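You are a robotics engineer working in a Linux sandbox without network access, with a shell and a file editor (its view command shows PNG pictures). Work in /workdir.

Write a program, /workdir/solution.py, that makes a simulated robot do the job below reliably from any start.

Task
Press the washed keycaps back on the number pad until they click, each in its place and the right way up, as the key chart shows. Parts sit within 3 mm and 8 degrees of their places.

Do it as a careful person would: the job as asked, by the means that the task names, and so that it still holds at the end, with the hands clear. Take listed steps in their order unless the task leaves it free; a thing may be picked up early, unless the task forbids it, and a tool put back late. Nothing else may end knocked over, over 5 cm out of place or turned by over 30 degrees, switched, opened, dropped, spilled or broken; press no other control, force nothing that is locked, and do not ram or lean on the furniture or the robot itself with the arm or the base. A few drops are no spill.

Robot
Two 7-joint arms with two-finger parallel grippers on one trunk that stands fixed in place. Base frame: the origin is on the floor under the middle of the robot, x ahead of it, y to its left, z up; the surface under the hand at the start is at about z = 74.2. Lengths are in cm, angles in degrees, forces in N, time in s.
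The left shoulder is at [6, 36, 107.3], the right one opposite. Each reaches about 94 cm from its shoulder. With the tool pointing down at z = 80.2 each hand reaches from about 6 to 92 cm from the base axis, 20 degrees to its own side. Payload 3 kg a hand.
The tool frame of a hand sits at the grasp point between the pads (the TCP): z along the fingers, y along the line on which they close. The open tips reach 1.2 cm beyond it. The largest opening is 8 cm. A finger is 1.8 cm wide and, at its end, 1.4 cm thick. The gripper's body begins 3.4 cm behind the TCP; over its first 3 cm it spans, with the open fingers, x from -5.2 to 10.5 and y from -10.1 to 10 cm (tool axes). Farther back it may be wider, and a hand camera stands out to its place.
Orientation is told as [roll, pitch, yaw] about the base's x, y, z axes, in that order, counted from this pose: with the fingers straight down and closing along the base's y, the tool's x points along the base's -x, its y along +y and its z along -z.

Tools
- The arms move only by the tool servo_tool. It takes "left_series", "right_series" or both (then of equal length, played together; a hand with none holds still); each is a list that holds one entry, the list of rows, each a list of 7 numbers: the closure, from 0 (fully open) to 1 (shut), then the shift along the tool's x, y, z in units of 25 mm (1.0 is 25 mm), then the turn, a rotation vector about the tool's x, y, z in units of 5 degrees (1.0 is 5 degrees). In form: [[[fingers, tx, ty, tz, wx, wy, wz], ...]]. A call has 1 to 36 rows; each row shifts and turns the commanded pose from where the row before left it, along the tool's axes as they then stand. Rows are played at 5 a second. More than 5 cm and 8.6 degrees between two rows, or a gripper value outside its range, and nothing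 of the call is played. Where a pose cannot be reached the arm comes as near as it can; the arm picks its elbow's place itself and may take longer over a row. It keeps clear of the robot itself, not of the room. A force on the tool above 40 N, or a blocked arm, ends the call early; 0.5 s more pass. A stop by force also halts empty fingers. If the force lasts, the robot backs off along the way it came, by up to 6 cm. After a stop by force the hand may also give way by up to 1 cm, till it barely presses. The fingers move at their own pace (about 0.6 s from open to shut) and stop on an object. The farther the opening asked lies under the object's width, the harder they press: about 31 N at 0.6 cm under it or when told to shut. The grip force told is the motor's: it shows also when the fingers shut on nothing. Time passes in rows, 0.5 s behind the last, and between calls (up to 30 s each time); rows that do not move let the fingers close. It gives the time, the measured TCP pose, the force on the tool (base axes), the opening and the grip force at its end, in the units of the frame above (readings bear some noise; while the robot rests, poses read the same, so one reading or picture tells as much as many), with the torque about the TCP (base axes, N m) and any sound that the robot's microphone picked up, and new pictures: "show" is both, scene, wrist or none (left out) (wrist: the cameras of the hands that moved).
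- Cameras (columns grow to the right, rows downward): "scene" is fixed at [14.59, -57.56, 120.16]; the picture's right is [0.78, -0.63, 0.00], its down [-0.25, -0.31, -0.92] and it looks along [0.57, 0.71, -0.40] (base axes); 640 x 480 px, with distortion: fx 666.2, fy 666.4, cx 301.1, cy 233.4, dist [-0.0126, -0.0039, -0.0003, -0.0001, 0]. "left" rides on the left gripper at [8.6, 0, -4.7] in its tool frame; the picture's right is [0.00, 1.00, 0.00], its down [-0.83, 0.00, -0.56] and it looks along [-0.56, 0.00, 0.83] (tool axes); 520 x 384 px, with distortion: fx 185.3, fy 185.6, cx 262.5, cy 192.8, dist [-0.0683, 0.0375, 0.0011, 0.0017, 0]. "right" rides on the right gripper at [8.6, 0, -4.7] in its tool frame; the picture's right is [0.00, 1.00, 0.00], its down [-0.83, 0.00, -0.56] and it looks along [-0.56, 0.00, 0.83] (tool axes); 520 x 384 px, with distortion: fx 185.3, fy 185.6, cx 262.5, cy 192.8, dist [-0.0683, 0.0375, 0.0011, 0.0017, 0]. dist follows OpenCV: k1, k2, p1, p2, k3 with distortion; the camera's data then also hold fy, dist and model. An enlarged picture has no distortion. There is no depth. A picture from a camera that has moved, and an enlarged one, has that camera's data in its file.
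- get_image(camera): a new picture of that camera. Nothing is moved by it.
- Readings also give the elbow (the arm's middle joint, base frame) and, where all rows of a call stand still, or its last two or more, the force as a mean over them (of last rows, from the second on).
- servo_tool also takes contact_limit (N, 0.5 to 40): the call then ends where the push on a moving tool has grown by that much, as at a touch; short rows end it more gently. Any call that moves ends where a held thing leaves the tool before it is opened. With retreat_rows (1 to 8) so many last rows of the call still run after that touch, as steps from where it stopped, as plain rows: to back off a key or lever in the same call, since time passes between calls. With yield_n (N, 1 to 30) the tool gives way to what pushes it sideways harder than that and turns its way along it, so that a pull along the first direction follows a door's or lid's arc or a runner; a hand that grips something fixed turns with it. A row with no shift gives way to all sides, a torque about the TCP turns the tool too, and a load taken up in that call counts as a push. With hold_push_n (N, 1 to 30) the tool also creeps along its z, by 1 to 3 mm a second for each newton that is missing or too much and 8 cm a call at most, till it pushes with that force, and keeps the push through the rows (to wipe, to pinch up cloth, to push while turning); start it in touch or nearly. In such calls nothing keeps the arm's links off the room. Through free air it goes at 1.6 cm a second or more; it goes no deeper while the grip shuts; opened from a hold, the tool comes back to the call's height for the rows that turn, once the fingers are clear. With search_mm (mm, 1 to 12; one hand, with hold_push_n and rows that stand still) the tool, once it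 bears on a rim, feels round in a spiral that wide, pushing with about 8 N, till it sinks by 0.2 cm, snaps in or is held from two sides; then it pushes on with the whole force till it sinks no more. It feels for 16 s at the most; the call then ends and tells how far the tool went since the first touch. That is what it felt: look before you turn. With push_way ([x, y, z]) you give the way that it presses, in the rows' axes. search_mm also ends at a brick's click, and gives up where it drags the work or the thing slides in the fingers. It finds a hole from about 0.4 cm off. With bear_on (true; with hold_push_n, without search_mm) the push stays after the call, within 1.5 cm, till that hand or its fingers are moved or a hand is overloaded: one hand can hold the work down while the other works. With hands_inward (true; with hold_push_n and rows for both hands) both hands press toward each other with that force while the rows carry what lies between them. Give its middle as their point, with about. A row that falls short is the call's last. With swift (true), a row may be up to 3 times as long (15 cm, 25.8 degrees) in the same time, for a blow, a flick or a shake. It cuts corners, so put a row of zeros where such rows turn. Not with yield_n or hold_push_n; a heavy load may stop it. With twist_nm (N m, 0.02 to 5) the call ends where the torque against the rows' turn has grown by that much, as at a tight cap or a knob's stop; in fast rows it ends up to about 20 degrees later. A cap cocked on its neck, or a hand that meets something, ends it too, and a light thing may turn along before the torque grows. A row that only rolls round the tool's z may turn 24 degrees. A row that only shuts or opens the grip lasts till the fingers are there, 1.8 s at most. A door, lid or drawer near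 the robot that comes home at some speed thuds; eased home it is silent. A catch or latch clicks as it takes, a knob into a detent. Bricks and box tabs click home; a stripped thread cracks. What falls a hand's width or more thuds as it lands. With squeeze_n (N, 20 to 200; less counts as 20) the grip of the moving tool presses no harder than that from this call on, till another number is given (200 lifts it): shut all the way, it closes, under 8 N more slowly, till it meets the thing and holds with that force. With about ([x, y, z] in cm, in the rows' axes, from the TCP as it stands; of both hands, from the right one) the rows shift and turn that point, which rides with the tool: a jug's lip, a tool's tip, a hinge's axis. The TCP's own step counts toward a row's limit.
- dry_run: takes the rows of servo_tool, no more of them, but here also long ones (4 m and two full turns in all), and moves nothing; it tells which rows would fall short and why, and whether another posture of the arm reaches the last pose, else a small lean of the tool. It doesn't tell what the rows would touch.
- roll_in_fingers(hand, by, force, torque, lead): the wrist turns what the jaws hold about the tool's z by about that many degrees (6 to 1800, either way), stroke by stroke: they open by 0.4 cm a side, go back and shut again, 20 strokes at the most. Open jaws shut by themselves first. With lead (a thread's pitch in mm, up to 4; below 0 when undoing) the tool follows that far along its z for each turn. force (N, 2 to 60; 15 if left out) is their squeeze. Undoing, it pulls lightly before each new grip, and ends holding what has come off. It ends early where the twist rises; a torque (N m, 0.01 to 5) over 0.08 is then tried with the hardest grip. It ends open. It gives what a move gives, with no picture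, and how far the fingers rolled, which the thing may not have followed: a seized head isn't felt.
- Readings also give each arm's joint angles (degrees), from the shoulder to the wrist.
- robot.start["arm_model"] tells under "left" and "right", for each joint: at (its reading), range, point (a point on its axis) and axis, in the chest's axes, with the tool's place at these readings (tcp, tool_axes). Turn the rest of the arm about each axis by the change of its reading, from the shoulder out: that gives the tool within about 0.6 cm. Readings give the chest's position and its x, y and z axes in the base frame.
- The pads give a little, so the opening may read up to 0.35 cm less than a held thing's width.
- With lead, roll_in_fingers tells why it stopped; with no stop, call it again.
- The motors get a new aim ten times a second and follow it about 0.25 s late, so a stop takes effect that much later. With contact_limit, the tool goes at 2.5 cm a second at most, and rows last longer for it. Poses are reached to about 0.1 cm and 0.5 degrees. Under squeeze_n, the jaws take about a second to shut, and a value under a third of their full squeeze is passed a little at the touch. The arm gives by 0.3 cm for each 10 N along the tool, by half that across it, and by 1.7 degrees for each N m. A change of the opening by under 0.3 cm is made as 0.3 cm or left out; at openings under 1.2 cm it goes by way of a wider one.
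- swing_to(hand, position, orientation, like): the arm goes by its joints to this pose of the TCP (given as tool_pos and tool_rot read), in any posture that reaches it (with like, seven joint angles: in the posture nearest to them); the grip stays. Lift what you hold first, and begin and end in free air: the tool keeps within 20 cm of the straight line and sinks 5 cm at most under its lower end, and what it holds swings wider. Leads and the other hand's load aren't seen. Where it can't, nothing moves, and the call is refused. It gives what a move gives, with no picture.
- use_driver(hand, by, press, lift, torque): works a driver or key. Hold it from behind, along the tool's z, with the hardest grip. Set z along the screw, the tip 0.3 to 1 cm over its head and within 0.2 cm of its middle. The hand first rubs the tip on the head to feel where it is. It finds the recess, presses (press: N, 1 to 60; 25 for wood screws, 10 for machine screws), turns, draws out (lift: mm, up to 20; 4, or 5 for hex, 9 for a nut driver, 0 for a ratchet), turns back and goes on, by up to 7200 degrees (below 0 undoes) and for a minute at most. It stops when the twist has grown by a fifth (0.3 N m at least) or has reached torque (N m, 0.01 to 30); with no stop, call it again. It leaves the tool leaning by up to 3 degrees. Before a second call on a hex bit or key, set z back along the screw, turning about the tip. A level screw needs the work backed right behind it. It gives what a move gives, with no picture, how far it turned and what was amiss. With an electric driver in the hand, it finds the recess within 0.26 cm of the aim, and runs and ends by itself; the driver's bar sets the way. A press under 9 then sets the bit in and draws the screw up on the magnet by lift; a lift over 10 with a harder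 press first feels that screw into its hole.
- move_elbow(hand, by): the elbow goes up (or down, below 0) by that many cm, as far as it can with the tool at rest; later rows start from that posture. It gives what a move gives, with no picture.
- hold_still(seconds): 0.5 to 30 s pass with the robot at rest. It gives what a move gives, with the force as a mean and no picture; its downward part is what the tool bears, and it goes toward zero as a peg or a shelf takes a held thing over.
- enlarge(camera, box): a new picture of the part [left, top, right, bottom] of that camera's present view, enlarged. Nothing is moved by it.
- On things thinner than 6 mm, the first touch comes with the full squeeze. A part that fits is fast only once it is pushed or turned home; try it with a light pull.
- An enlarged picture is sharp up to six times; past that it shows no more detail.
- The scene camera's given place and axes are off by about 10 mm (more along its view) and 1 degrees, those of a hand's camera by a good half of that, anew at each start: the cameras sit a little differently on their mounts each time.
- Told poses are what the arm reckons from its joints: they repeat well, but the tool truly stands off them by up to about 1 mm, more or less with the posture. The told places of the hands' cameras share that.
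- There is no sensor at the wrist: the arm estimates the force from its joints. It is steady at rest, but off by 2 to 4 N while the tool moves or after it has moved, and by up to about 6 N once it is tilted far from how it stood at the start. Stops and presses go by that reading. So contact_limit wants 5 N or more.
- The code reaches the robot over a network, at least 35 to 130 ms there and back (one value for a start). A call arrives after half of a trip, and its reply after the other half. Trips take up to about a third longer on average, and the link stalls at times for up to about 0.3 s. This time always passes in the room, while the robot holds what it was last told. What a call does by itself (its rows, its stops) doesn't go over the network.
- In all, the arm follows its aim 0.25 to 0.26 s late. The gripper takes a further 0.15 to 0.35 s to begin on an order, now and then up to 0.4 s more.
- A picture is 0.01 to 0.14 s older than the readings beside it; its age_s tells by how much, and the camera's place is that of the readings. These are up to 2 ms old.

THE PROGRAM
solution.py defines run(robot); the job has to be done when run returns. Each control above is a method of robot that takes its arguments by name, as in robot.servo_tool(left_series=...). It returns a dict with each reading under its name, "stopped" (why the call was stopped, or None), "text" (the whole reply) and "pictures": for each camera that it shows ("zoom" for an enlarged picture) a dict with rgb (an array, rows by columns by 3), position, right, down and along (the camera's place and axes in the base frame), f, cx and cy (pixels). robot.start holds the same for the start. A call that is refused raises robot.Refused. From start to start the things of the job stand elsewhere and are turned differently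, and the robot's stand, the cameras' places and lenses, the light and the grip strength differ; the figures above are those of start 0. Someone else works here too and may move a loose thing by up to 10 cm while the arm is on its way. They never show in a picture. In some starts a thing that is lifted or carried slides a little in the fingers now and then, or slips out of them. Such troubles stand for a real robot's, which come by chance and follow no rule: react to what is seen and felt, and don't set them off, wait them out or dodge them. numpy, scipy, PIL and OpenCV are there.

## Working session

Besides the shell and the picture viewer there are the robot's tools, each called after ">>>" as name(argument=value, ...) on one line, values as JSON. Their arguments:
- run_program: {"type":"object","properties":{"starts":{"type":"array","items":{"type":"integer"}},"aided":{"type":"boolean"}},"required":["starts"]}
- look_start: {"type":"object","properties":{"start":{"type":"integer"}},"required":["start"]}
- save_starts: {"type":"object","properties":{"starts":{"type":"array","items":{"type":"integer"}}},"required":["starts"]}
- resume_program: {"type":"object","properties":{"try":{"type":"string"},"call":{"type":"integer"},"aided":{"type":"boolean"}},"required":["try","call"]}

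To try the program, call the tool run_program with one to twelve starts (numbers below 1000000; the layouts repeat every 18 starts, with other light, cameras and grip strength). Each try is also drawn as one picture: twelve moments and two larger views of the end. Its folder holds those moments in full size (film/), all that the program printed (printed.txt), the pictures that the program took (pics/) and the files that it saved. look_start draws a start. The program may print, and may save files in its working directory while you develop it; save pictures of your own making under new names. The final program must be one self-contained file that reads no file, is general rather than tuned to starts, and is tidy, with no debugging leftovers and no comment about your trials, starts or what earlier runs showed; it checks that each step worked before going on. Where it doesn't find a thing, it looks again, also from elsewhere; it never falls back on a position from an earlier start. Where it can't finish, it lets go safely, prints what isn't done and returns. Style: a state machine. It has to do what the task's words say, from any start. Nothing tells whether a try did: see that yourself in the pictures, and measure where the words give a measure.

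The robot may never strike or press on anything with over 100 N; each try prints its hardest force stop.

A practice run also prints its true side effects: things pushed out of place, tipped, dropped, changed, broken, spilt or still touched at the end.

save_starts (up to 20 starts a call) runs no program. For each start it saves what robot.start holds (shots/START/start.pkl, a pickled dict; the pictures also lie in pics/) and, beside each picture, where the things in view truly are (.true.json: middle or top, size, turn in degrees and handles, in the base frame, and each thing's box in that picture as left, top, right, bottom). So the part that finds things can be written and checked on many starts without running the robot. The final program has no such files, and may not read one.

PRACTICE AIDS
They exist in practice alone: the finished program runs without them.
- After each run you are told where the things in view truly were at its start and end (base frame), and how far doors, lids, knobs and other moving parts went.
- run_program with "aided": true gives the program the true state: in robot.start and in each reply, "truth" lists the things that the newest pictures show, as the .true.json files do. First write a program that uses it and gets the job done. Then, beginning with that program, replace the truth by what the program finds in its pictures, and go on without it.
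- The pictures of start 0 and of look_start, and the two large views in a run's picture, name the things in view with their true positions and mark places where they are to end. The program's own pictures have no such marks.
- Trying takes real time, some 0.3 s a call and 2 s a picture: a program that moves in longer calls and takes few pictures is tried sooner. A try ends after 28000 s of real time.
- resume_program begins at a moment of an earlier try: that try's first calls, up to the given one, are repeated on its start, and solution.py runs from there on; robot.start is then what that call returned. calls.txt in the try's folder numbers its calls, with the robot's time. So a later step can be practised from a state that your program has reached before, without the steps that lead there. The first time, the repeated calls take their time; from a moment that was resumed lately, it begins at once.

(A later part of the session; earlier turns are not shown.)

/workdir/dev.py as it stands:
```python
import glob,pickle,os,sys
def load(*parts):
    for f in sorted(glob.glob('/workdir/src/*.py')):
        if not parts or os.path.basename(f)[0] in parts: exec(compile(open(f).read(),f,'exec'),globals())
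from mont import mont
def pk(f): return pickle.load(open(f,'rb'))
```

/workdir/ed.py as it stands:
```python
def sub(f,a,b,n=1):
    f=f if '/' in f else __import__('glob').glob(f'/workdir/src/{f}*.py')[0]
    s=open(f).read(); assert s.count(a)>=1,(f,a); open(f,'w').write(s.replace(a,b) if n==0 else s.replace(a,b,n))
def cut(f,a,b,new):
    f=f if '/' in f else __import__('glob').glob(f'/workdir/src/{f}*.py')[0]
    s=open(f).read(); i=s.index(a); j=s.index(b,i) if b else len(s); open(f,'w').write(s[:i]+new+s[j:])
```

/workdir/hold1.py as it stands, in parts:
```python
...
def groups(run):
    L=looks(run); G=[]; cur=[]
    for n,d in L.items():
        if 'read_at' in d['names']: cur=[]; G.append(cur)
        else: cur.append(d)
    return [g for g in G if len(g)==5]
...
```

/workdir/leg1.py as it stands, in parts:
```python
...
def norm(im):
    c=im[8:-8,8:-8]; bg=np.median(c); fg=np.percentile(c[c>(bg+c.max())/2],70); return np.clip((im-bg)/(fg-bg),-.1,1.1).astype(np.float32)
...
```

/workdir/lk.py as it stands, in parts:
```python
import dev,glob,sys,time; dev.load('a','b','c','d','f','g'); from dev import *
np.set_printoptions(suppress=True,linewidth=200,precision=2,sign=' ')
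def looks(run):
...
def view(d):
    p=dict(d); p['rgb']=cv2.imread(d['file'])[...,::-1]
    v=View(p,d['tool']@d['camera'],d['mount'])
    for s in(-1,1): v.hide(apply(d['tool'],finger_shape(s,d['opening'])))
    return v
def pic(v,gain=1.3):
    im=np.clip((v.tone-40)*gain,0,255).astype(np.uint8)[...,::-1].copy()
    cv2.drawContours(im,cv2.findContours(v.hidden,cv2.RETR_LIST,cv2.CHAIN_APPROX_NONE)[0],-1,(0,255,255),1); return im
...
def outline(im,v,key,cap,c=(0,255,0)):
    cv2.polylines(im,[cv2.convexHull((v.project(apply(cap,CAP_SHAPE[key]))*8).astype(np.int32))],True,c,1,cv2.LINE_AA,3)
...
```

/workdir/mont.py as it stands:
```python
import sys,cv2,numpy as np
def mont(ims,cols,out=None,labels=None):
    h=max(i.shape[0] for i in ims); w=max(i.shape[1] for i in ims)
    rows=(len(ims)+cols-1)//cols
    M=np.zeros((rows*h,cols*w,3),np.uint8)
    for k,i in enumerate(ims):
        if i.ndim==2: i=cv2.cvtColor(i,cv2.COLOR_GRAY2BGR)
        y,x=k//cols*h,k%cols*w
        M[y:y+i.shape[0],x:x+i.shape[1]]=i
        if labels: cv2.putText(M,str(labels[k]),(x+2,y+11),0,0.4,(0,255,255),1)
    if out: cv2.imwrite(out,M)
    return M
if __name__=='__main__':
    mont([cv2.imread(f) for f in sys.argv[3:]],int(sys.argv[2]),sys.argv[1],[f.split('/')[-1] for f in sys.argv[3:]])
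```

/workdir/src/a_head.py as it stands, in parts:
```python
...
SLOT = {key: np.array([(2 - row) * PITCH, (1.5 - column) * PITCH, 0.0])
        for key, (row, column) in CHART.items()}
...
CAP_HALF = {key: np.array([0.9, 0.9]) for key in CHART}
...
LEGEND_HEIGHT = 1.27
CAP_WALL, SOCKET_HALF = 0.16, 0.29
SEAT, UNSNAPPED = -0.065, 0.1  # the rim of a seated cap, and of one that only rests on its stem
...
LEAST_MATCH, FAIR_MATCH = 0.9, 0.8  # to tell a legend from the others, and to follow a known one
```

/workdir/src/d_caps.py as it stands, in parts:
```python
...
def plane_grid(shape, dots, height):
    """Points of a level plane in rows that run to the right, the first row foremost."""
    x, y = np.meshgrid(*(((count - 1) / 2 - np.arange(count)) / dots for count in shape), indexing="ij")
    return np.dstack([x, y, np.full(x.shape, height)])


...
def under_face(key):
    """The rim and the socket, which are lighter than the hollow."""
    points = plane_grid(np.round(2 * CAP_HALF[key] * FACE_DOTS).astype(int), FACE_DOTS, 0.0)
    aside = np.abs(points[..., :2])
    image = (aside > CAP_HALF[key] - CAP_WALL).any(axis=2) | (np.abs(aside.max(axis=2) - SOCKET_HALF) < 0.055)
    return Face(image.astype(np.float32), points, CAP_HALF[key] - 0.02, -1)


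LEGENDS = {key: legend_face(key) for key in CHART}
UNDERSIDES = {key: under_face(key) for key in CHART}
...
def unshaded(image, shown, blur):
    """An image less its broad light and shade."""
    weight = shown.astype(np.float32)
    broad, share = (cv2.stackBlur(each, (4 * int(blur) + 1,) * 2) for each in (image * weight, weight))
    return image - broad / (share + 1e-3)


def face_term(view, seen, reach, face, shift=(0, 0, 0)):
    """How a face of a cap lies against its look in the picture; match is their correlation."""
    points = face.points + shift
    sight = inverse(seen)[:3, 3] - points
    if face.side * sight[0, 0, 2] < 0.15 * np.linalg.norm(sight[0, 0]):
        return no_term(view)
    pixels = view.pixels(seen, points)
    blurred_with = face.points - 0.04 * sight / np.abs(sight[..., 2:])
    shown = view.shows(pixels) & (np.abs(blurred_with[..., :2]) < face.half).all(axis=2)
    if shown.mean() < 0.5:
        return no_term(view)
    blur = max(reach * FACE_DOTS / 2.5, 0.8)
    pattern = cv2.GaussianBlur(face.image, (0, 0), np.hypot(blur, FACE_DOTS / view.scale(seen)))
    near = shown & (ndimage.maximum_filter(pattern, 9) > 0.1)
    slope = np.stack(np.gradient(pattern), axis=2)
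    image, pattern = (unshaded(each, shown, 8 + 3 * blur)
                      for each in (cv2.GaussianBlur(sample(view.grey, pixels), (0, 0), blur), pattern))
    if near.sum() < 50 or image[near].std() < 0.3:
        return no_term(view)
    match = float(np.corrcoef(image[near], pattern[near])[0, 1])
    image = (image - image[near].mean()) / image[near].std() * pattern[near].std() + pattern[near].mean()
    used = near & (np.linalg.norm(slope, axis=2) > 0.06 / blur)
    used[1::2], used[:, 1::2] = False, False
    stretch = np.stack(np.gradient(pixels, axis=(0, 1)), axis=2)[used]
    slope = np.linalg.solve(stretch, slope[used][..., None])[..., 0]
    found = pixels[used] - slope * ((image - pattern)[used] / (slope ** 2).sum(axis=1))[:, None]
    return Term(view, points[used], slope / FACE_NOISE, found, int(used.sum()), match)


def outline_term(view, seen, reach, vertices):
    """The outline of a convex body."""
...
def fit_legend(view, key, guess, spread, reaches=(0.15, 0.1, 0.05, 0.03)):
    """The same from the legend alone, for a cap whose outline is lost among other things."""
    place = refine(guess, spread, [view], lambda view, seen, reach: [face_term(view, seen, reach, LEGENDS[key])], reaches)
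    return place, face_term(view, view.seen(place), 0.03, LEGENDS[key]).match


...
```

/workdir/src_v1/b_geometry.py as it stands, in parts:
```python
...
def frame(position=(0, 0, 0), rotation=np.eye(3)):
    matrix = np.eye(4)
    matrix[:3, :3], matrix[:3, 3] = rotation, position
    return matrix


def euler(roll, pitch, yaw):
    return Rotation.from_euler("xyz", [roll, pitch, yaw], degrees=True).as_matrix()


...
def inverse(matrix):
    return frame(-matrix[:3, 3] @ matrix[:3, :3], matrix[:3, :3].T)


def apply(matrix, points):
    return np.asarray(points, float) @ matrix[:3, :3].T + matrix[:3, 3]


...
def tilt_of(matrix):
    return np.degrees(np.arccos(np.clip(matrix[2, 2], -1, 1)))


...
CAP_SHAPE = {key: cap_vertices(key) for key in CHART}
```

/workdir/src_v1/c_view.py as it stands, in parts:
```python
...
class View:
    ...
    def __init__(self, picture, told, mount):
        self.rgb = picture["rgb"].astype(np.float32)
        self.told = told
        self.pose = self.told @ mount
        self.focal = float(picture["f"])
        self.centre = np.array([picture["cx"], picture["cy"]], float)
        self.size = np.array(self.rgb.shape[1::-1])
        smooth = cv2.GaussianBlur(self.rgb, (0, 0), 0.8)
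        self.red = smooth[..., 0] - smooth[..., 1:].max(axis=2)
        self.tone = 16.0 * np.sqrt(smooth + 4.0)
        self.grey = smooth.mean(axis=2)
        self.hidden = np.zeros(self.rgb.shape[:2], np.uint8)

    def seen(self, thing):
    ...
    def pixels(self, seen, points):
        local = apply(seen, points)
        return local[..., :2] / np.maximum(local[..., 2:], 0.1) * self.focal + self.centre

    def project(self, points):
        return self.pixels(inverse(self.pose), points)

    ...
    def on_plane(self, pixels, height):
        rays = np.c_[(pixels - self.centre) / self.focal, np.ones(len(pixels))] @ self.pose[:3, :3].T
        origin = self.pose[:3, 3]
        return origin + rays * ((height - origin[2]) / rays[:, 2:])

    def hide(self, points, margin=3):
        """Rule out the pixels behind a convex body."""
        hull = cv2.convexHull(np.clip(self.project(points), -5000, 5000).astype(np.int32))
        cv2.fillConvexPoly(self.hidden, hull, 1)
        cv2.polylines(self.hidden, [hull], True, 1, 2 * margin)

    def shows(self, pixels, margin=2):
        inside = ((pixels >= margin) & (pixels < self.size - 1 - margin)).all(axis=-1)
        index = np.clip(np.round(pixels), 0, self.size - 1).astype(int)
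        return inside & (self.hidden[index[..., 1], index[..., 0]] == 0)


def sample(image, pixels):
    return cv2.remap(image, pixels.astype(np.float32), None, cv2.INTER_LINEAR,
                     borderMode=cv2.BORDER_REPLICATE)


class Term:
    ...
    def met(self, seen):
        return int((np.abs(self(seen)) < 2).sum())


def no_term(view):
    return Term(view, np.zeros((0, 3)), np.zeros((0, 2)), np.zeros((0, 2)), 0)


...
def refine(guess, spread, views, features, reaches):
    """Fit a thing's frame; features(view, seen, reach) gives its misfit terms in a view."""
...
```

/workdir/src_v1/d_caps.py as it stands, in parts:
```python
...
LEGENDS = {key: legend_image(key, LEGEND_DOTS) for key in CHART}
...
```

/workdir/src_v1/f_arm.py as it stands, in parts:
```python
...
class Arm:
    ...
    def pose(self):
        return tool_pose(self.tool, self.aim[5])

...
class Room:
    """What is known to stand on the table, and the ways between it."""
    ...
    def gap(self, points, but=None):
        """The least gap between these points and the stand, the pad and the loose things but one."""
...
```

```bash
cd /workdir && python3 - <<'EOF'
from ed import *
sub('d_caps','''(cv2.stackBlur(each, (4 * int(blur) + 1,) * 2) for each in (image * weight, weight))''','''(cv2.GaussianBlur(each, (0, 0), blur) for each in (image * weight, weight))''')
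sub('d_caps','8 + 3 * blur','7 + 2.5 * blur')
EOF
cat > src/e_stray.py <<'EOF'


# ---------------------------------------------------------------- a cap that lies any way up

PATCH_DOTS = 14
PATCH = plane_grid((2 * PATCH_DOTS + 1,) * 2, PATCH_DOTS, 0.0).reshape(-1, 3)
PATCH = PATCH[np.linalg.norm(PATCH, axis=1) < 1.0]
SLANTS = [(slant, way) for slant, ways in ((0, 1), (28, 4), (43, 7), (55, 10), (64, 13))
          for way in np.arange(ways) * 180 / ways]


def face_looks(face):
    """A face as an eye far up the z axis sees it from many sides: rotations, patches, and masks for these."""
    sweep = 360 if face.side > 0 else 90 if face.half[0] == face.half[1] else 180
    rotations = np.array([euler(0, 0, way) @ euler(slant + 90 - 90 * face.side, 0, 0) @ euler(0, 0, spin)
                          for slant, way in SLANTS for spin in range(0, sweep, 10)])
    on_face = PATCH[:, :2] @ np.linalg.inv(rotations[:, :2, :2]).transpose(0, 2, 1)
    masks = (np.abs(on_face) < np.minimum(face.half, 1.0) - 0.03).all(axis=2).astype(np.float32)
    dots = (face.points[0, 0, :2] - on_face)[..., ::-1] * FACE_DOTS
    patches = sample(cv2.GaussianBlur(face.image, (0, 0), 0.065 * FACE_DOTS), dots)
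    patches = (patches - (patches * masks).sum(axis=1, keepdims=True) / masks.sum(axis=1, keepdims=True)) * masks
    return rotations, patches / np.linalg.norm(patches, axis=1, keepdims=True), masks


def face_guesses(view, face, looks, height, count=4):
    """Where in a picture a face may be, if it is about this high: (correlation, the cap's frame)."""
    rotations, patches, masks = looks
    eye = view.pose[:3, 3]
    scale = view.focal / np.linalg.norm(view.on_plane(view.size[None] / 2, height) - eye)
    grid = np.dstack(np.meshgrid(*(np.arange(0.4 * scale, size - 0.4 * scale, 0.1 * scale) for size in view.size)))
    places = view.on_plane(grid.reshape(-1, 2), height)
    toward = (eye - places) / np.linalg.norm(eye - places, axis=1)[:, None]
    across = np.cross(view.pose[:3, 1], toward)
    across /= np.linalg.norm(across, axis=1)[:, None]
    axes = np.stack([across, np.cross(toward, across), toward], axis=2)
    image = cv2.GaussianBlur(view.rgb[..., 1], (0, 0), 0.05 * scale)
    scores, best = np.zeros(len(places)), np.zeros(len(places), int)
    for part in np.array_split(np.arange(len(places)), len(places) // 1000 + 1):
        seen = sample(image, view.project(places[part, None] + PATCH @ axes[part].transpose(0, 2, 1)))
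        seen -= seen.mean(axis=1, keepdims=True)
        scatter = seen ** 2 @ masks.T - (seen @ masks.T) ** 2 / masks.sum(axis=1)
        fits = seen @ patches.T / np.sqrt(scatter + 1.0 * masks.sum(axis=1))
        scores[part], best[part] = fits.max(axis=1), fits.argmax(axis=1)
    scores = scores.reshape(grid.shape[:2]) * view.shows(grid)
    peaks = np.flatnonzero(scores == ndimage.maximum_filter(scores, 9))
    guesses = []
    for peak in peaks[np.argsort(-scores.flat[peaks])][:count]:
        for flip in (np.eye(3), np.diag([1.0, 1.0, -1.0])):
            rotation = axes[peak] @ flip @ rotations[best[peak]] @ flip
            guesses.append((scores.flat[peak], frame(places[peak], rotation) @ frame(-face.points[0, 0] * [0, 0, 1])))
    return guesses


def fit_stray(views, first, face, key, guess):
    """Fit a guess from the first view to all of them: the cap's frame, and the matches of its faces, best first."""
    def faces(view, seen, reach):
        return [face_term(view, seen, reach, each) for each in (LEGENDS[key], UNDERSIDES[key])]

    def matches(cap, reach):
        return np.sort([max(term.match for term in faces(view, view.seen(cap), reach)) for view in views])[::-1]

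    def features(view, seen, reach):
        return [term for term in faces(view, seen, reach) if term.match > 0.5] or [no_term(view)]

    to_face = frame(face.points[0, 0] * [0, 0, 1])
    cap = refine(guess @ to_face, [1, 1, 1, 12, 12, 12], [first],
                 lambda view, seen, reach: [face_term(view, seen @ inverse(to_face), reach, face)],
                 (0.15, 0.12, 0.08, 0.06))
    return cap
EOF
cat > sr1.py <<'EOF'
import dev; dev.load('a','b','c','d','e','f','g')
from lk import *
L=looks(sys.argv[1]); groups={}
for n in sorted(L):
    if L[n]['names']==['run']: groups.setdefault(L[n]['key'],[]).append(n)
last=L[max(L)]
for key,g in groups.items():
    tr=L[g[-1]]['truth'][key]; print(key,tr['centre'],tr['tilt'])
    t=time.time(); F=[(f,face_looks(f)) for f in(LEGENDS[key],UNDERSIDES[key])]
    for n in g:
        v=view(L[n]); h=L[n]['table']+(1 if tr['centre'][2]<75.5 else 3); o=[]
        for f,lk_ in F:
            G=face_guesses(v,f,lk_,h)
            px=v.project(np.array(tr['centre'])); sc=v.scale(v.seen(frame(tr['centre'])))
            o.append(' '.join(f"{s:.2f}{'*' if min(np.linalg.norm(v.project(apply(c,[0,0,.6]))-px) for _,c in G[2*i:2*i+2])/sc<.35 else ' '}" for i,(s,c) in enumerate(G[::2])))
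        print('  ',n,' | '.join(o))
    print(round(time.time()-t,1))
EOF
sed -i "s/dev.load('a','b','c','d','f','g')/dev.load('a','b','c','d','e','f','g')/" lk.py; python3 sr1.py 029
```

```text
eight [57.4, 3.2, 74.8] 0
   225 0.95* 0.86* 0.86  0.83  | 0.71  0.59  0.56  0.56 
   227 0.91* 0.86  0.82  0.79  | 0.60* 0.58* 0.56  0.48 
   229 0.93* 0.85  0.83  0.82  | 0.62* 0.60  0.60  0.60*
   232 0.93* 0.87  0.78  0.75  | 0.63* 0.55  0.53  0.48 
   234 0.97* 0.85  0.82  0.82  | 0.64* 0.60* 0.57  0.44 
   237 0.90* 0.84  0.73  0.69  | 0.63* 0.57  0.57* 0.55 
5.9
two [64.3, -6.5, 74.8] 180
   252 0.76  0.72  0.70  0.70  | 0.78* 0.71  0.71  0.48 
   254 0.71  0.71  0.70  0.70  | 0.81* 0.60* 0.54  0.43 
   256 0.69  0.69  0.63  0.63  | 0.75* 0.59* 0.41  0.40 
   258 0.71  0.66  0.65  0.62  | 0.79* 0.59* 0.46  0.40 
   260 0.69  0.68  0.67  0.66  | 0.84* 0.70* 0.49  0.48 
   263 0.64  0.61* 0.59  0.54  | 0.77* 0.64* 0.45  0.37 
5.1
plus [67.6, 3.7, 77.2] 29
   277 0.96* 0.84  0.78  0.77  | 0.69  0.69  0.69  0.68 
   279 0.80* 0.72  0.70  0.68  | 0.66  0.64  0.61  0.61 
   281 0.94* 0.84  0.82  0.79  | 0.68  0.63  0.62  0.60 
   284 0.96* 0.82  0.77  0.73  | 0.69  0.68  0.63  0.63 
   286 0.75  0.71  0.69  0.68  | 0.65  0.65  0.64  0.62 
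   289 0.88* 0.83  0.82  0.74  | 0.71  0.70  0.65  0.64 
5.9
seven [70.3, -0.8, 76.4] 104
   303 0.77  0.74  0.74  0.73  | 0.72  0.66  0.65  0.64 
   305 0.73  0.71  0.70  0.70  | 0.73* 0.65  0.59  0.58 
   307 0.78  0.78  0.74  0.74  | 0.74* 0.59  0.55  0.52 
   311 0.88* 0.78  0.74  0.74  | 0.63  0.60  0.60  0.58 
   313 0.73  0.71  0.71  0.71  | 0.76* 0.70  0.58  0.56 
   316 0.76  0.75  0.74  0.72  | 0.64  0.61  0.59  0.58 
5.7
nine [65.5, 5.9, 77.4] 75
   332 0.89  0.86  0.81  0.80  | 0.88  0.66  0.65  0.60 
   334 0.90  0.83  0.83  0.82  | 0.65  0.58* 0.58  0.56 
   336 0.89  0.85  0.82  0.81  | 0.67  0.67  0.63  0.60 
   339 0.95* 0.88  0.83  0.82  | 0.65  0.64  0.59  0.57 
   342 0.84  0.82  0.81  0.79  | 0.58  0.56  0.55* 0.54 
   344 0.94* 0.86  0.85  0.81  | 0.64  0.62  0.59  0.56 
5.4
slash [57.7, 9.3, 74.8] 0
   358 0.92* 0.78  0.73  0.72  | 0.62  0.61  0.59  0.50 
   360 0.94* 0.84  0.83  0.82  | 0.64  0.61  0.59* 0.44 
   362 0.93* 0.87  0.82  0.73  | 0.61* 0.60  0.59  0.56 
   365 0.96* 0.80  0.64  0.61* | 0.61* 0.59* 0.59  0.54 
   368 0.94* 0.74  0.70  0.64  | 0.73* 0.69  0.49  0.49 
   370 0.90* 0.75  0.67  0.66  | 0.60  0.59* 0.58* 0.57 
5.2
minus [70.1, 4.9, 77.0] 97
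   384 0.88  0.79  0.76  0.75  | 0.65  0.63  0.59  0.59 
   386 0.84  0.75  0.71  0.69  | 0.68  0.64  0.60  0.59 
   388 0.85  0.75  0.73  0.73  | 0.58  0.58  0.56  0.55 
   391 0.85  0.77  0.74  0.73  | 0.66  0.64  0.63  0.60 
   394 0.86  0.76  0.74  0.71  | 0.67  0.64  0.62  0.61 
   396 0.86  0.77  0.77  0.73  | 0.67  0.60  0.58  0.57 
5.3
enter [70.5, 7.2, 77.4] 118
   412 0.93  0.84  0.84  0.81  | 0.82* 0.65  0.65  0.65 
   414 0.89  0.85  0.84  0.82  | 0.75  0.73  0.67  0.64 
   416 0.96  0.91  0.88  0.87  | 0.77* 0.77  0.65  0.65 
   419 0.89  0.88  0.87  0.87  | 0.71  0.69  0.62  0.62 
   422 0.92  0.92  0.87  0.85  | 0.76* 0.75  0.71  0.71 
   424 0.91  0.90  0.88  0.88  | 0.64  0.64  0.62  0.62 
5.5
```

```bash
cd /workdir && cat > sr2.py <<'EOF'
from lk import *
L=looks('029'); ims=[]
V=[view(L[n]) for n in (252,254,256,258,260,263)]
best=None
for yaw in range(0,90,10):
    g=frame([64.3,-6.5,75.5],euler(180,0,yaw))
    for r in ((.3,.2,.15,.1),(.06,.04,.03)): g=refine(g,[.3,.3,.3,0,0,8],V,lambda v,s,r:[outline_term(v,s,r,CAP_SHAPE['two'])],r)
    m=sum(outline_term(v,v.seen(g),.03,CAP_SHAPE['two']).met(v.seen(g)) for v in V)
    if best is None or m>best[0]: best=m,g
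m,g=best; print(m,g[:3,3])
for v in V:
    c=refine(g,[.05,.05,0,0,0,1],[v],lambda v,s,r:[outline_term(v,s,r,CAP_SHAPE['two'])],(.06,.04,.03))
    im=sample(v.rgb,v.pixels(v.seen(c),plane_grid((260,260),120,0))); im=np.clip(im*2.2,0,255).astype(np.uint8)[...,::-1].copy()
    for h in (.9,.74,.345,.235): cv2.rectangle(im,(int(130-h*120),)*2,(int(130+h*120),)*2,(0,255,0),1)
    ims.append(im)
for n,c in ((391,[70.1,4.9,77]),(396,[70.1,4.9,77]),(386,[70.1,4.9,77]),(305,[70.3,-.8,76.4]),(414,[70.5,7.2,77.4]),(334,[65.5,5.9,77.4])):
    v=view(L[n]); p=v.project(np.array(c)); ims.append(cv2.resize(cv2.getRectSubPix(pic(v,1.8),(150,150),tuple(map(float,p))),(260,260),interpolation=cv2.INTER_CUBIC))
mont(ims,6,'v/a.png')
EOF
python3 sr2.py
```

```text
573 [64.31 -6.47 75.48]
```

View /workdir/v/a.png

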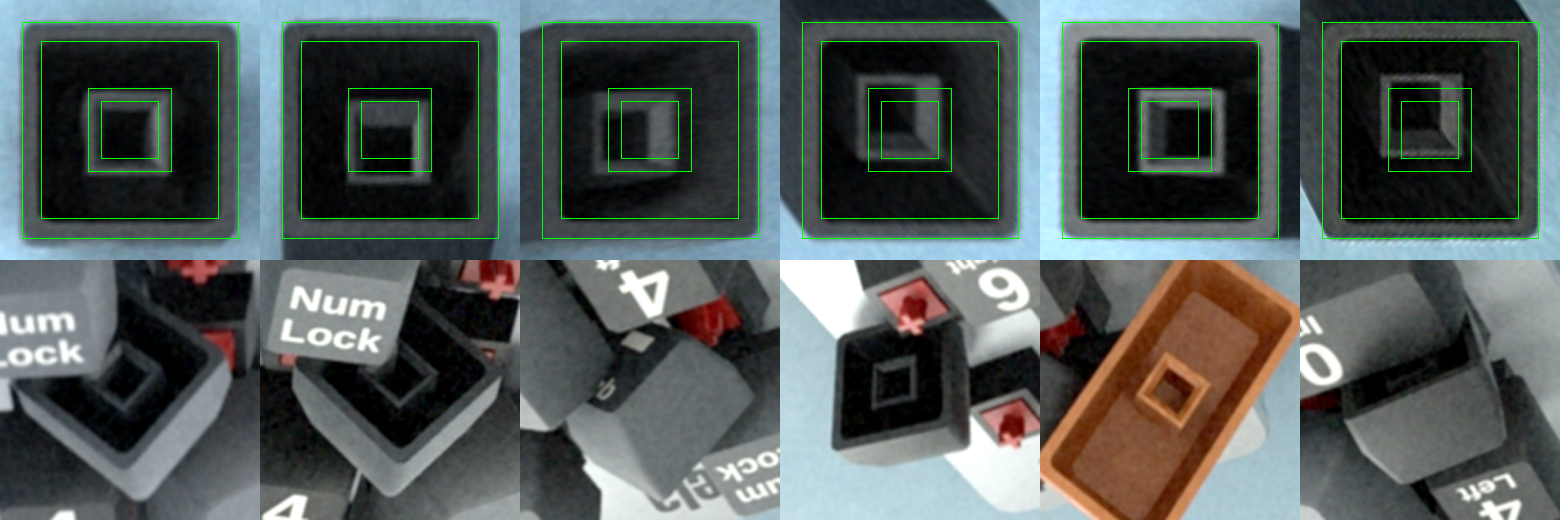

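```bash
cd /workdir && python3 - <<'EOF'
from ed import *
sub('a_head','CAP_WALL, SOCKET_HALF = 0.16, 0.29','CAP_WALL, SOCKET_HALF, SOCKET_DEPTH = 0.15, 0.295, 0.09')
cut('d_caps','    aside = np.abs(points[..., :2])','LEGENDS =','''    rim = (np.abs(points[..., :2]) > CAP_HALF[key] - CAP_WALL).any(axis=2)
    aside = np.abs(points[..., :2]).max(axis=2)
    points[..., 2] = np.interp(aside, [0.42, 0.68], [SOCKET_DEPTH, 0])
    image = rim + 0.8 * (np.abs(aside - SOCKET_HALF) < 0.055)
    return Face(image.astype(np.float32), points, CAP_HALF[key] - 0.02, -1)


''')
sub('c_view','        self.grey = smooth.mean(axis=2)\n','        self.grey = smooth.mean(axis=2)\n        self.dusk = 50.0 * np.log(self.grey + 8.0)  # brings out what is dark\n')
sub('d_caps','''    image, pattern = (unshaded(each, shown, 7 + 2.5 * blur)
                      for each in (cv2.GaussianBlur(sample(view.grey, pixels), (0, 0), blur), pattern))
''','''    image = cv2.GaussianBlur(sample(view.grey if face.side > 0 else view.dusk, pixels), (0, 0), blur)
    image, pattern = (unshaded(each, shown, 7 + 2.5 * blur) for each in (image, pattern))
''')
sub('e_stray','''    on_face = PATCH[:, :2] @ np.linalg.inv(rotations[:, :2, :2]).transpose(0, 2, 1)
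    masks = (np.abs(on_face) < np.minimum(face.half, 1.0) - 0.03).all(axis=2).astype(np.float32)
    dots = (face.points[0, 0, :2] - on_face)[..., ::-1] * FACE_DOTS
''','''    depth = np.zeros((len(rotations), len(PATCH)))
    for _ in range(2):
        flat = PATCH[:, :2] - depth[..., None] * rotations[:, None, :2, 2]
        on_face = flat @ np.linalg.inv(rotations[:, :2, :2]).transpose(0, 2, 1)
        dots = (face.points[0, 0, :2] - on_face)[..., ::-1] * FACE_DOTS
        depth = sample(face.points[..., 2] - face.points[0, 0, 2], dots)
    masks = (np.abs(on_face) < face.half - 0.03).all(axis=2).astype(np.float32)
''')
sub('e_stray','view.rgb[..., 1], (0, 0)','view.grey if face.side > 0 else view.dusk, (0, 0)')
cut('e_stray','def fit_stray',None,'''def face_matches(views, key, cap, reach=0.03):
    """For each view, how well the better of a cap's two faces matches; the best first."""
    return sorted((max(face_term(view, view.seen(cap), reach, face).match for face in (LEGENDS[key], UNDERSIDES[key]))
                   for view in views), reverse=True)


def backing(matches):
    return float(np.sum(np.maximum(np.subtract(matches, 0.55), 0) ** 2))


def fit_face(view, face, guess):
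    """A cap's frame from one face in one view, which leaves its distance in doubt, and the match."""
    to_face = frame(face.points[0, 0] * [0, 0, 1])
    place = refine(guess @ to_face, [1, 1, 1, 12, 12, 12], [view],
                   lambda view, seen, reach: [face_term(view, seen @ inverse(to_face), reach, face)],
                   (0.15, 0.1, 0.07, 0.05)) @ inverse(to_face)
    return place, face_term(view, view.seen(place), 0.03, face).match


def fit_stray(views, key, guess, eye):
    """A cap's frame from all views, starting from what was seen of it from this eye."""
    def features(view, seen, reach):
        terms = [face_term(view, seen, reach, face) for face in (LEGENDS[key], UNDERSIDES[key])]
        return [term if term.match > 0.55 else no_term(view) for term in terms]

    ray = (guess[:3, 3] - eye) / np.linalg.norm(guess[:3, 3] - eye)
    guess = max((frame(shift * ray) @ guess for shift in sorted(np.arange(-1.2, 1.3, 0.15), key=abs)),
                key=lambda cap: round(backing(face_matches(views, key, cap, 0.12)), 2))
    return refine(guess, [0.3, 0.3, 0.3, 10, 10, 10], views, features, (0.15, 0.1, 0.06, 0.04))


def stray_guesses(views, key, height):
    """Frames in which a cap may lie about this high, each with the eye that saw it so; the likeliest first."""
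    fits = []
    for face in (LEGENDS[key], UNDERSIDES[key]):
        looks = face_looks(face)
        for view in views:
            fits += [(*fit_face(view, face, guess), face.side, view.pose[:3, 3])
                     for _, guess in face_guesses(view, face, looks, height, 3)]
    return [(cap, eye, match, side) for cap, match, side, eye in sorted(fits, key=lambda fit: 0.06 * fit[2] - fit[1])]
''')
EOF
cat > sr1.py <<'EOF'
from lk import *
L=looks(sys.argv[1]); groups={}
for n in sorted(L):
    if L[n]['names']==['run']: groups.setdefault(L[n]['key'],[]).append(n)
for key,g in groups.items():
    if len(sys.argv)>2 and key not in sys.argv[2:]: continue
    d=L[g[-1]]; tr=d['truth'][key]; t=time.time(); V=[view(L[n]) for n in g]
    room=Room(); room.__dict__.update(pad=d['pad'],stand=d['stand'],seated=d['seated'],loose=d['loose'],table=d['table'])
    G=stray_guesses(V,key,d['table']+(1 if tr['centre'][2]<75.5 else 3)); print(key,tr['centre'],tr['tilt'],round(time.time()-t,1)); R=[]
    for cap,eye,m,side in G[:8]:
        c=fit_stray(V,key,cap,eye); M=face_matches(V,key,c); mid=apply(c,[[0,0,.6]])
        R.append((backing(M),f"   {side:2d} {m:.2f} back {backing(M):.2f} {np.array(M[:4])} err {mid[0]-tr['centre']} tilt {tilt_of(c):.0f} gap {room.gap(mid):.2f}",np.linalg.norm(mid[0]-tr['centre'])<.4))
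    R.sort(key=lambda r:-r[0]); print(R[0][1]); [print(r[1]) for r in R[1:] if r[2]!=R[0][2]][:0] if 0 else print(next((r[1] for r in R[1:] if r[2]!=R[0][2]),'   -'))
print(round(time.time()-t,1))
EOF
python3 sr1.py 029
```

```text
eight [57.4, 3.2, 74.8] 0 6.7
   -1 0.65 back 0.02 [ 0.7  0.   0.   0. ] err [-1.83 -6.61  1.76] tilt 88 gap 1.11
   -
two [64.3, -6.5, 74.8] 180 5.9
   -1 0.86 back 0.30 [ 0.89  0.83  0.81  0.69] err [-0.    0.04  0.08] tilt 179 gap 4.70
   -1 0.75 back 0.09 [ 0.85  0.26  0.18  0.14] err [-0.59 -0.03 -0.34] tilt 178 gap 4.77
plus [67.6, 3.7, 77.2] 29 7.3
   -1 0.60 back 0.02 [ 0.68  0.14  0.02  0.  ] err [-3.08  2.32 -0.79] tilt 120 gap -0.19
   -
seven [70.3, -0.8, 76.4] 104 6.4
   -1 0.74 back 0.21 [ 0.8   0.78  0.78  0.76] err [ 0.01 -0.05  0.11] tilt 102 gap 0.25
   -1 0.67 back 0.06 [ 0.79  0.03  0.01  0.  ] err [-4.29  7.07 -2.32] tilt 151 gap 0.20
nine [65.5, 5.9, 77.4] 75 6.2
   -1 0.94 back 0.23 [ 0.94  0.83  0.    0.  ] err [ -1.15 -12.35  -2.49] tilt 178 gap 4.69
   -
slash [57.7, 9.3, 74.8] 0 6.1
    1 0.89 back 0.18 [ 0.97  0.34  0.09  0.04] err [-0.76  0.07  0.85] tilt 109 gap 5.35
   -
minus [70.1, 4.9, 77.0] 97 6.1
   -1 0.82 back 0.14 [ 0.84  0.75  0.68  0.  ] err [ 0.24 -5.76 -0.49] tilt 103 gap 0.24
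   -
enter [70.5, 7.2, 77.4] 118 7.3
   -1 0.82 back 0.37 [ 0.91  0.87  0.85  0.77] err [ 0.   -0.02  0.12] tilt 117 gap 0.43
   -1 0.67 back 0.06 [ 0.78  0.    0.    0.  ] err [ 0.69  0.73 -0.48] tilt 115 gap 0.65
11.2
```

```bash
cd /workdir && python3 - <<'EOF'
from ed import *
cut('e_stray','    to_face = frame','    return place, face_term','''    middle = face.points[0, 0] * [0, 0, 1]
    place = refine(guess @ frame(middle), [1, 1, 1, 12, 12, 12], [view],
                   lambda view, seen, reach: [face_term(view, seen, reach, face, -middle)],
                   (0.15, 0.1, 0.07, 0.05)) @ frame(-middle)
''')
EOF
python3 sr1.py 029
```

```text
eight [57.4, 3.2, 74.8] 0 6.9
    1 0.99 back 0.85 [ 0.98  0.96  0.96  0.95] err [-0.03 -0.04  0.06] tilt 0 gap 4.92
    1 0.98 back 0.28 [ 0.94  0.9   0.05  0.02] err [ 0.68 -0.56  0.58] tilt 95 gap 4.22
two [64.3, -6.5, 74.8] 180 5.7
   -1 0.86 back 0.30 [ 0.89  0.83  0.81  0.69] err [-0.    0.04  0.08] tilt 179 gap 4.70
   -1 0.75 back 0.09 [ 0.85  0.26  0.18  0.14] err [-0.59 -0.03 -0.34] tilt 178 gap 4.77
plus [67.6, 3.7, 77.2] 29 7.5
    1 0.99 back 0.76 [ 0.99  0.97  0.96  0.91] err [-0.02  0.    0.01] tilt 28 gap 0.56
    1 0.98 back 0.19 [ 0.98  0.2   0.15  0.05] err [ 0.21 -0.73  0.32] tilt 48 gap 0.06
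seven [70.3, -0.8, 76.4] 104 6.6
    1 0.97 back 0.28 [ 0.93  0.82  0.75  0.68] err [-0.03  0.02  0.12] tilt 104 gap 0.25
    1 0.94 back 0.15 [ 0.94  0.32  0.04  0.04] err [ 0.88 -0.22 -0.56] tilt 20 gap -0.42
nine [65.5, 5.9, 77.4] 75 6.4
    1 1.00 back 0.36 [ 0.97  0.97  0.2   0.07] err [ 0.21 -0.04  0.33] tilt 78 gap 0.68
    1 0.99 back 0.32 [ 0.95  0.95  0.05  0.03] err [ 0.64  0.05 -0.13] tilt 23 gap 0.62
slash [57.7, 9.3, 74.8] 0 6.0
    1 0.99 back 0.95 [ 1.    0.99  0.99  0.98] err [-0.01  0.03  0.06] tilt 0 gap 4.61
    1 0.99 back 0.26 [ 0.94  0.87  0.12  0.  ] err [-0.19  0.03  1.27] tilt 109 gap 4.78
minus [70.1, 4.9, 77.0] 97 6.0
   -1 0.82 back 0.14 [ 0.84  0.75  0.68  0.  ] err [ 0.24 -5.76 -0.49] tilt 103 gap 0.24
   -
enter [70.5, 7.2, 77.4] 118 7.1
   -1 0.82 back 0.37 [ 0.91  0.87  0.85  0.77] err [ 0.   -0.02  0.12] tilt 117 gap 0.43
   -1 0.67 back 0.06 [ 0.78  0.    0.    0.  ] err [ 0.69  0.73 -0.48] tilt 115 gap 0.65
10.7
```

```bash
cd /workdir && cat > sr3.py <<'EOF'
from lk import *
L=looks('029'); key='minus'; c=np.array([70.1,4.9,77.05]); ims=[]
for n,f in ((391,UNDERSIDES),(396,UNDERSIDES),(386,LEGENDS)):
    v=view(L[n]); f=f[key]; G=face_guesses(v,f,face_looks(f),L[n]['table']+3,40); im=pic(v,1.8)
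    for i,(s,g) in enumerate(G):
        if np.linalg.norm(v.project(apply(g,[0,0,.6]))-v.project(c))<18:
            p,m=fit_face(v,f,g); print(n,i//2,round(s,2),round(m,2),apply(p,[0,0,.6])-c,round(tilt_of(p))); outline(im,v,key,p)
    print([round(s,2) for s,g in G[:12:2]]); ims.append(im)
mont(ims,3,'v/a.png')
EOF
python3 sr3.py
```

```text
[np.float64(0.65), np.float64(0.64), np.float64(0.64), np.float64(0.6), np.float64(0.59), np.float64(0.54)]
[np.float64(0.63), np.float64(0.57), np.float64(0.56), np.float64(0.56), np.float64(0.54), np.float64(0.54)]
386 6 0.68 0.78 [ 0.2  -0.06 -0.13] 98
386 20 0.61 0.7 [ 0.19 -0.18 -0.14] 108
[np.float64(0.85), np.float64(0.75), np.float64(0.71), np.float64(0.7), np.float64(0.7), np.float64(0.68)]
```

```bash
cd /workdir && python3 - <<'EOF'
from ed import *
sub('e_stray','''        seen = sample(image, view.project(places[part, None] + PATCH @ axes[part].transpose(0, 2, 1)))
        seen -= seen.mean(axis=1, keepdims=True)
''','''        pixels = view.project(places[part, None] + PATCH @ axes[part].transpose(0, 2, 1))
        seen, shown = sample(image, pixels), sample(view.hidden, pixels) == 0
        seen = (seen - (seen * shown).sum(axis=1, keepdims=True) / (shown.sum(axis=1, keepdims=True) + 1.0)) * shown
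''')
sub('e_stray','seen = (seen - (seen * shown).sum(axis=1, keepdims=True) / (shown.sum(axis=1, keepdims=True) + 1.0)) * shown','seen = (seen - np.ma.array(seen, mask=~shown).mean(axis=1, keepdims=True).filled(0).astype(np.float32)) * shown')
sub('e_stray','def face_matches','''def hide_known(view, caps):
    """Rule out the tops of those of these caps that are in plain view."""
    for key, place in caps.items():
        cap, match = fit_legend(view, key, place, [0.1, 0.1, 0.1, 0, 0, 0], (0.1, 0.05))
        if match > LEAST_MATCH:
            view.hide(apply(cap, CAP_SHAPE[key][CAP_SHAPE[key][:, 2] > 1]))


def face_matches''')
sub('./sr1.py',"    G=stray_guesses","    [hide_known(v,{**{k:d['pad']@frame(SLOT[k]+[0,0,SEAT]) for k in d['seated']},**d['loose']}) for v in V]\n    G=stray_guesses")
sub('./sr3.py',"v=view(L[n]);","v=view(L[n]); d=L[n]; hide_known(v,{k:d['pad']@frame(SLOT[k]+[0,0,SEAT]) for k in d['seated']});")
EOF
python3 sr3.py | sed 's/np.float64//g'; python3 sr1.py 029 minus nine seven
```

```text
[(0.65), (0.64), (0.64), (0.58), (0.57), (0.54)]
396 0 0.7 0.89 [-0.06 -0.13 -0.01] 96
[(0.7), (0.56), (0.55), (0.54), (0.53), (0.51)]
386 2 0.72 0.77 [ 0.2  -0.06 -0.15] 97
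386 6 0.65 0.55 [ 1.   -0.44 -1.04] 108
[(0.75), (0.72), (0.72), (0.69), (0.66), (0.66)]
seven [70.3, -0.8, 76.4] 104 7.2
    1 0.97 back 0.28 [ 0.93  0.83  0.75  0.68] err [-0.03  0.02  0.12] tilt 104 gap 0.25
    1 0.94 back 0.15 [ 0.94  0.32  0.04  0.04] err [ 0.88 -0.22 -0.56] tilt 20 gap -0.42
nine [65.5, 5.9, 77.4] 75 6.9
    1 0.99 back 0.35 [ 0.99  0.94  0.66  0.  ] err [-0.04 -0.04  0.07] tilt 74 gap 0.43
    1 0.99 back 0.32 [ 0.95  0.95  0.11  0.09] err [ 0.64  0.05 -0.13] tilt 23 gap 0.62
minus [70.1, 4.9, 77.0] 97 6.7
   -1 0.89 back 0.17 [ 0.87  0.8   0.02  0.  ] err [ 0.19 -0.07  0.3 ] tilt 92 gap 0.57
   -1 0.85 back 0.14 [ 0.84  0.75  0.66  0.  ] err [ 0.24 -5.75 -0.5 ] tilt 103 gap 0.24
8.7
```

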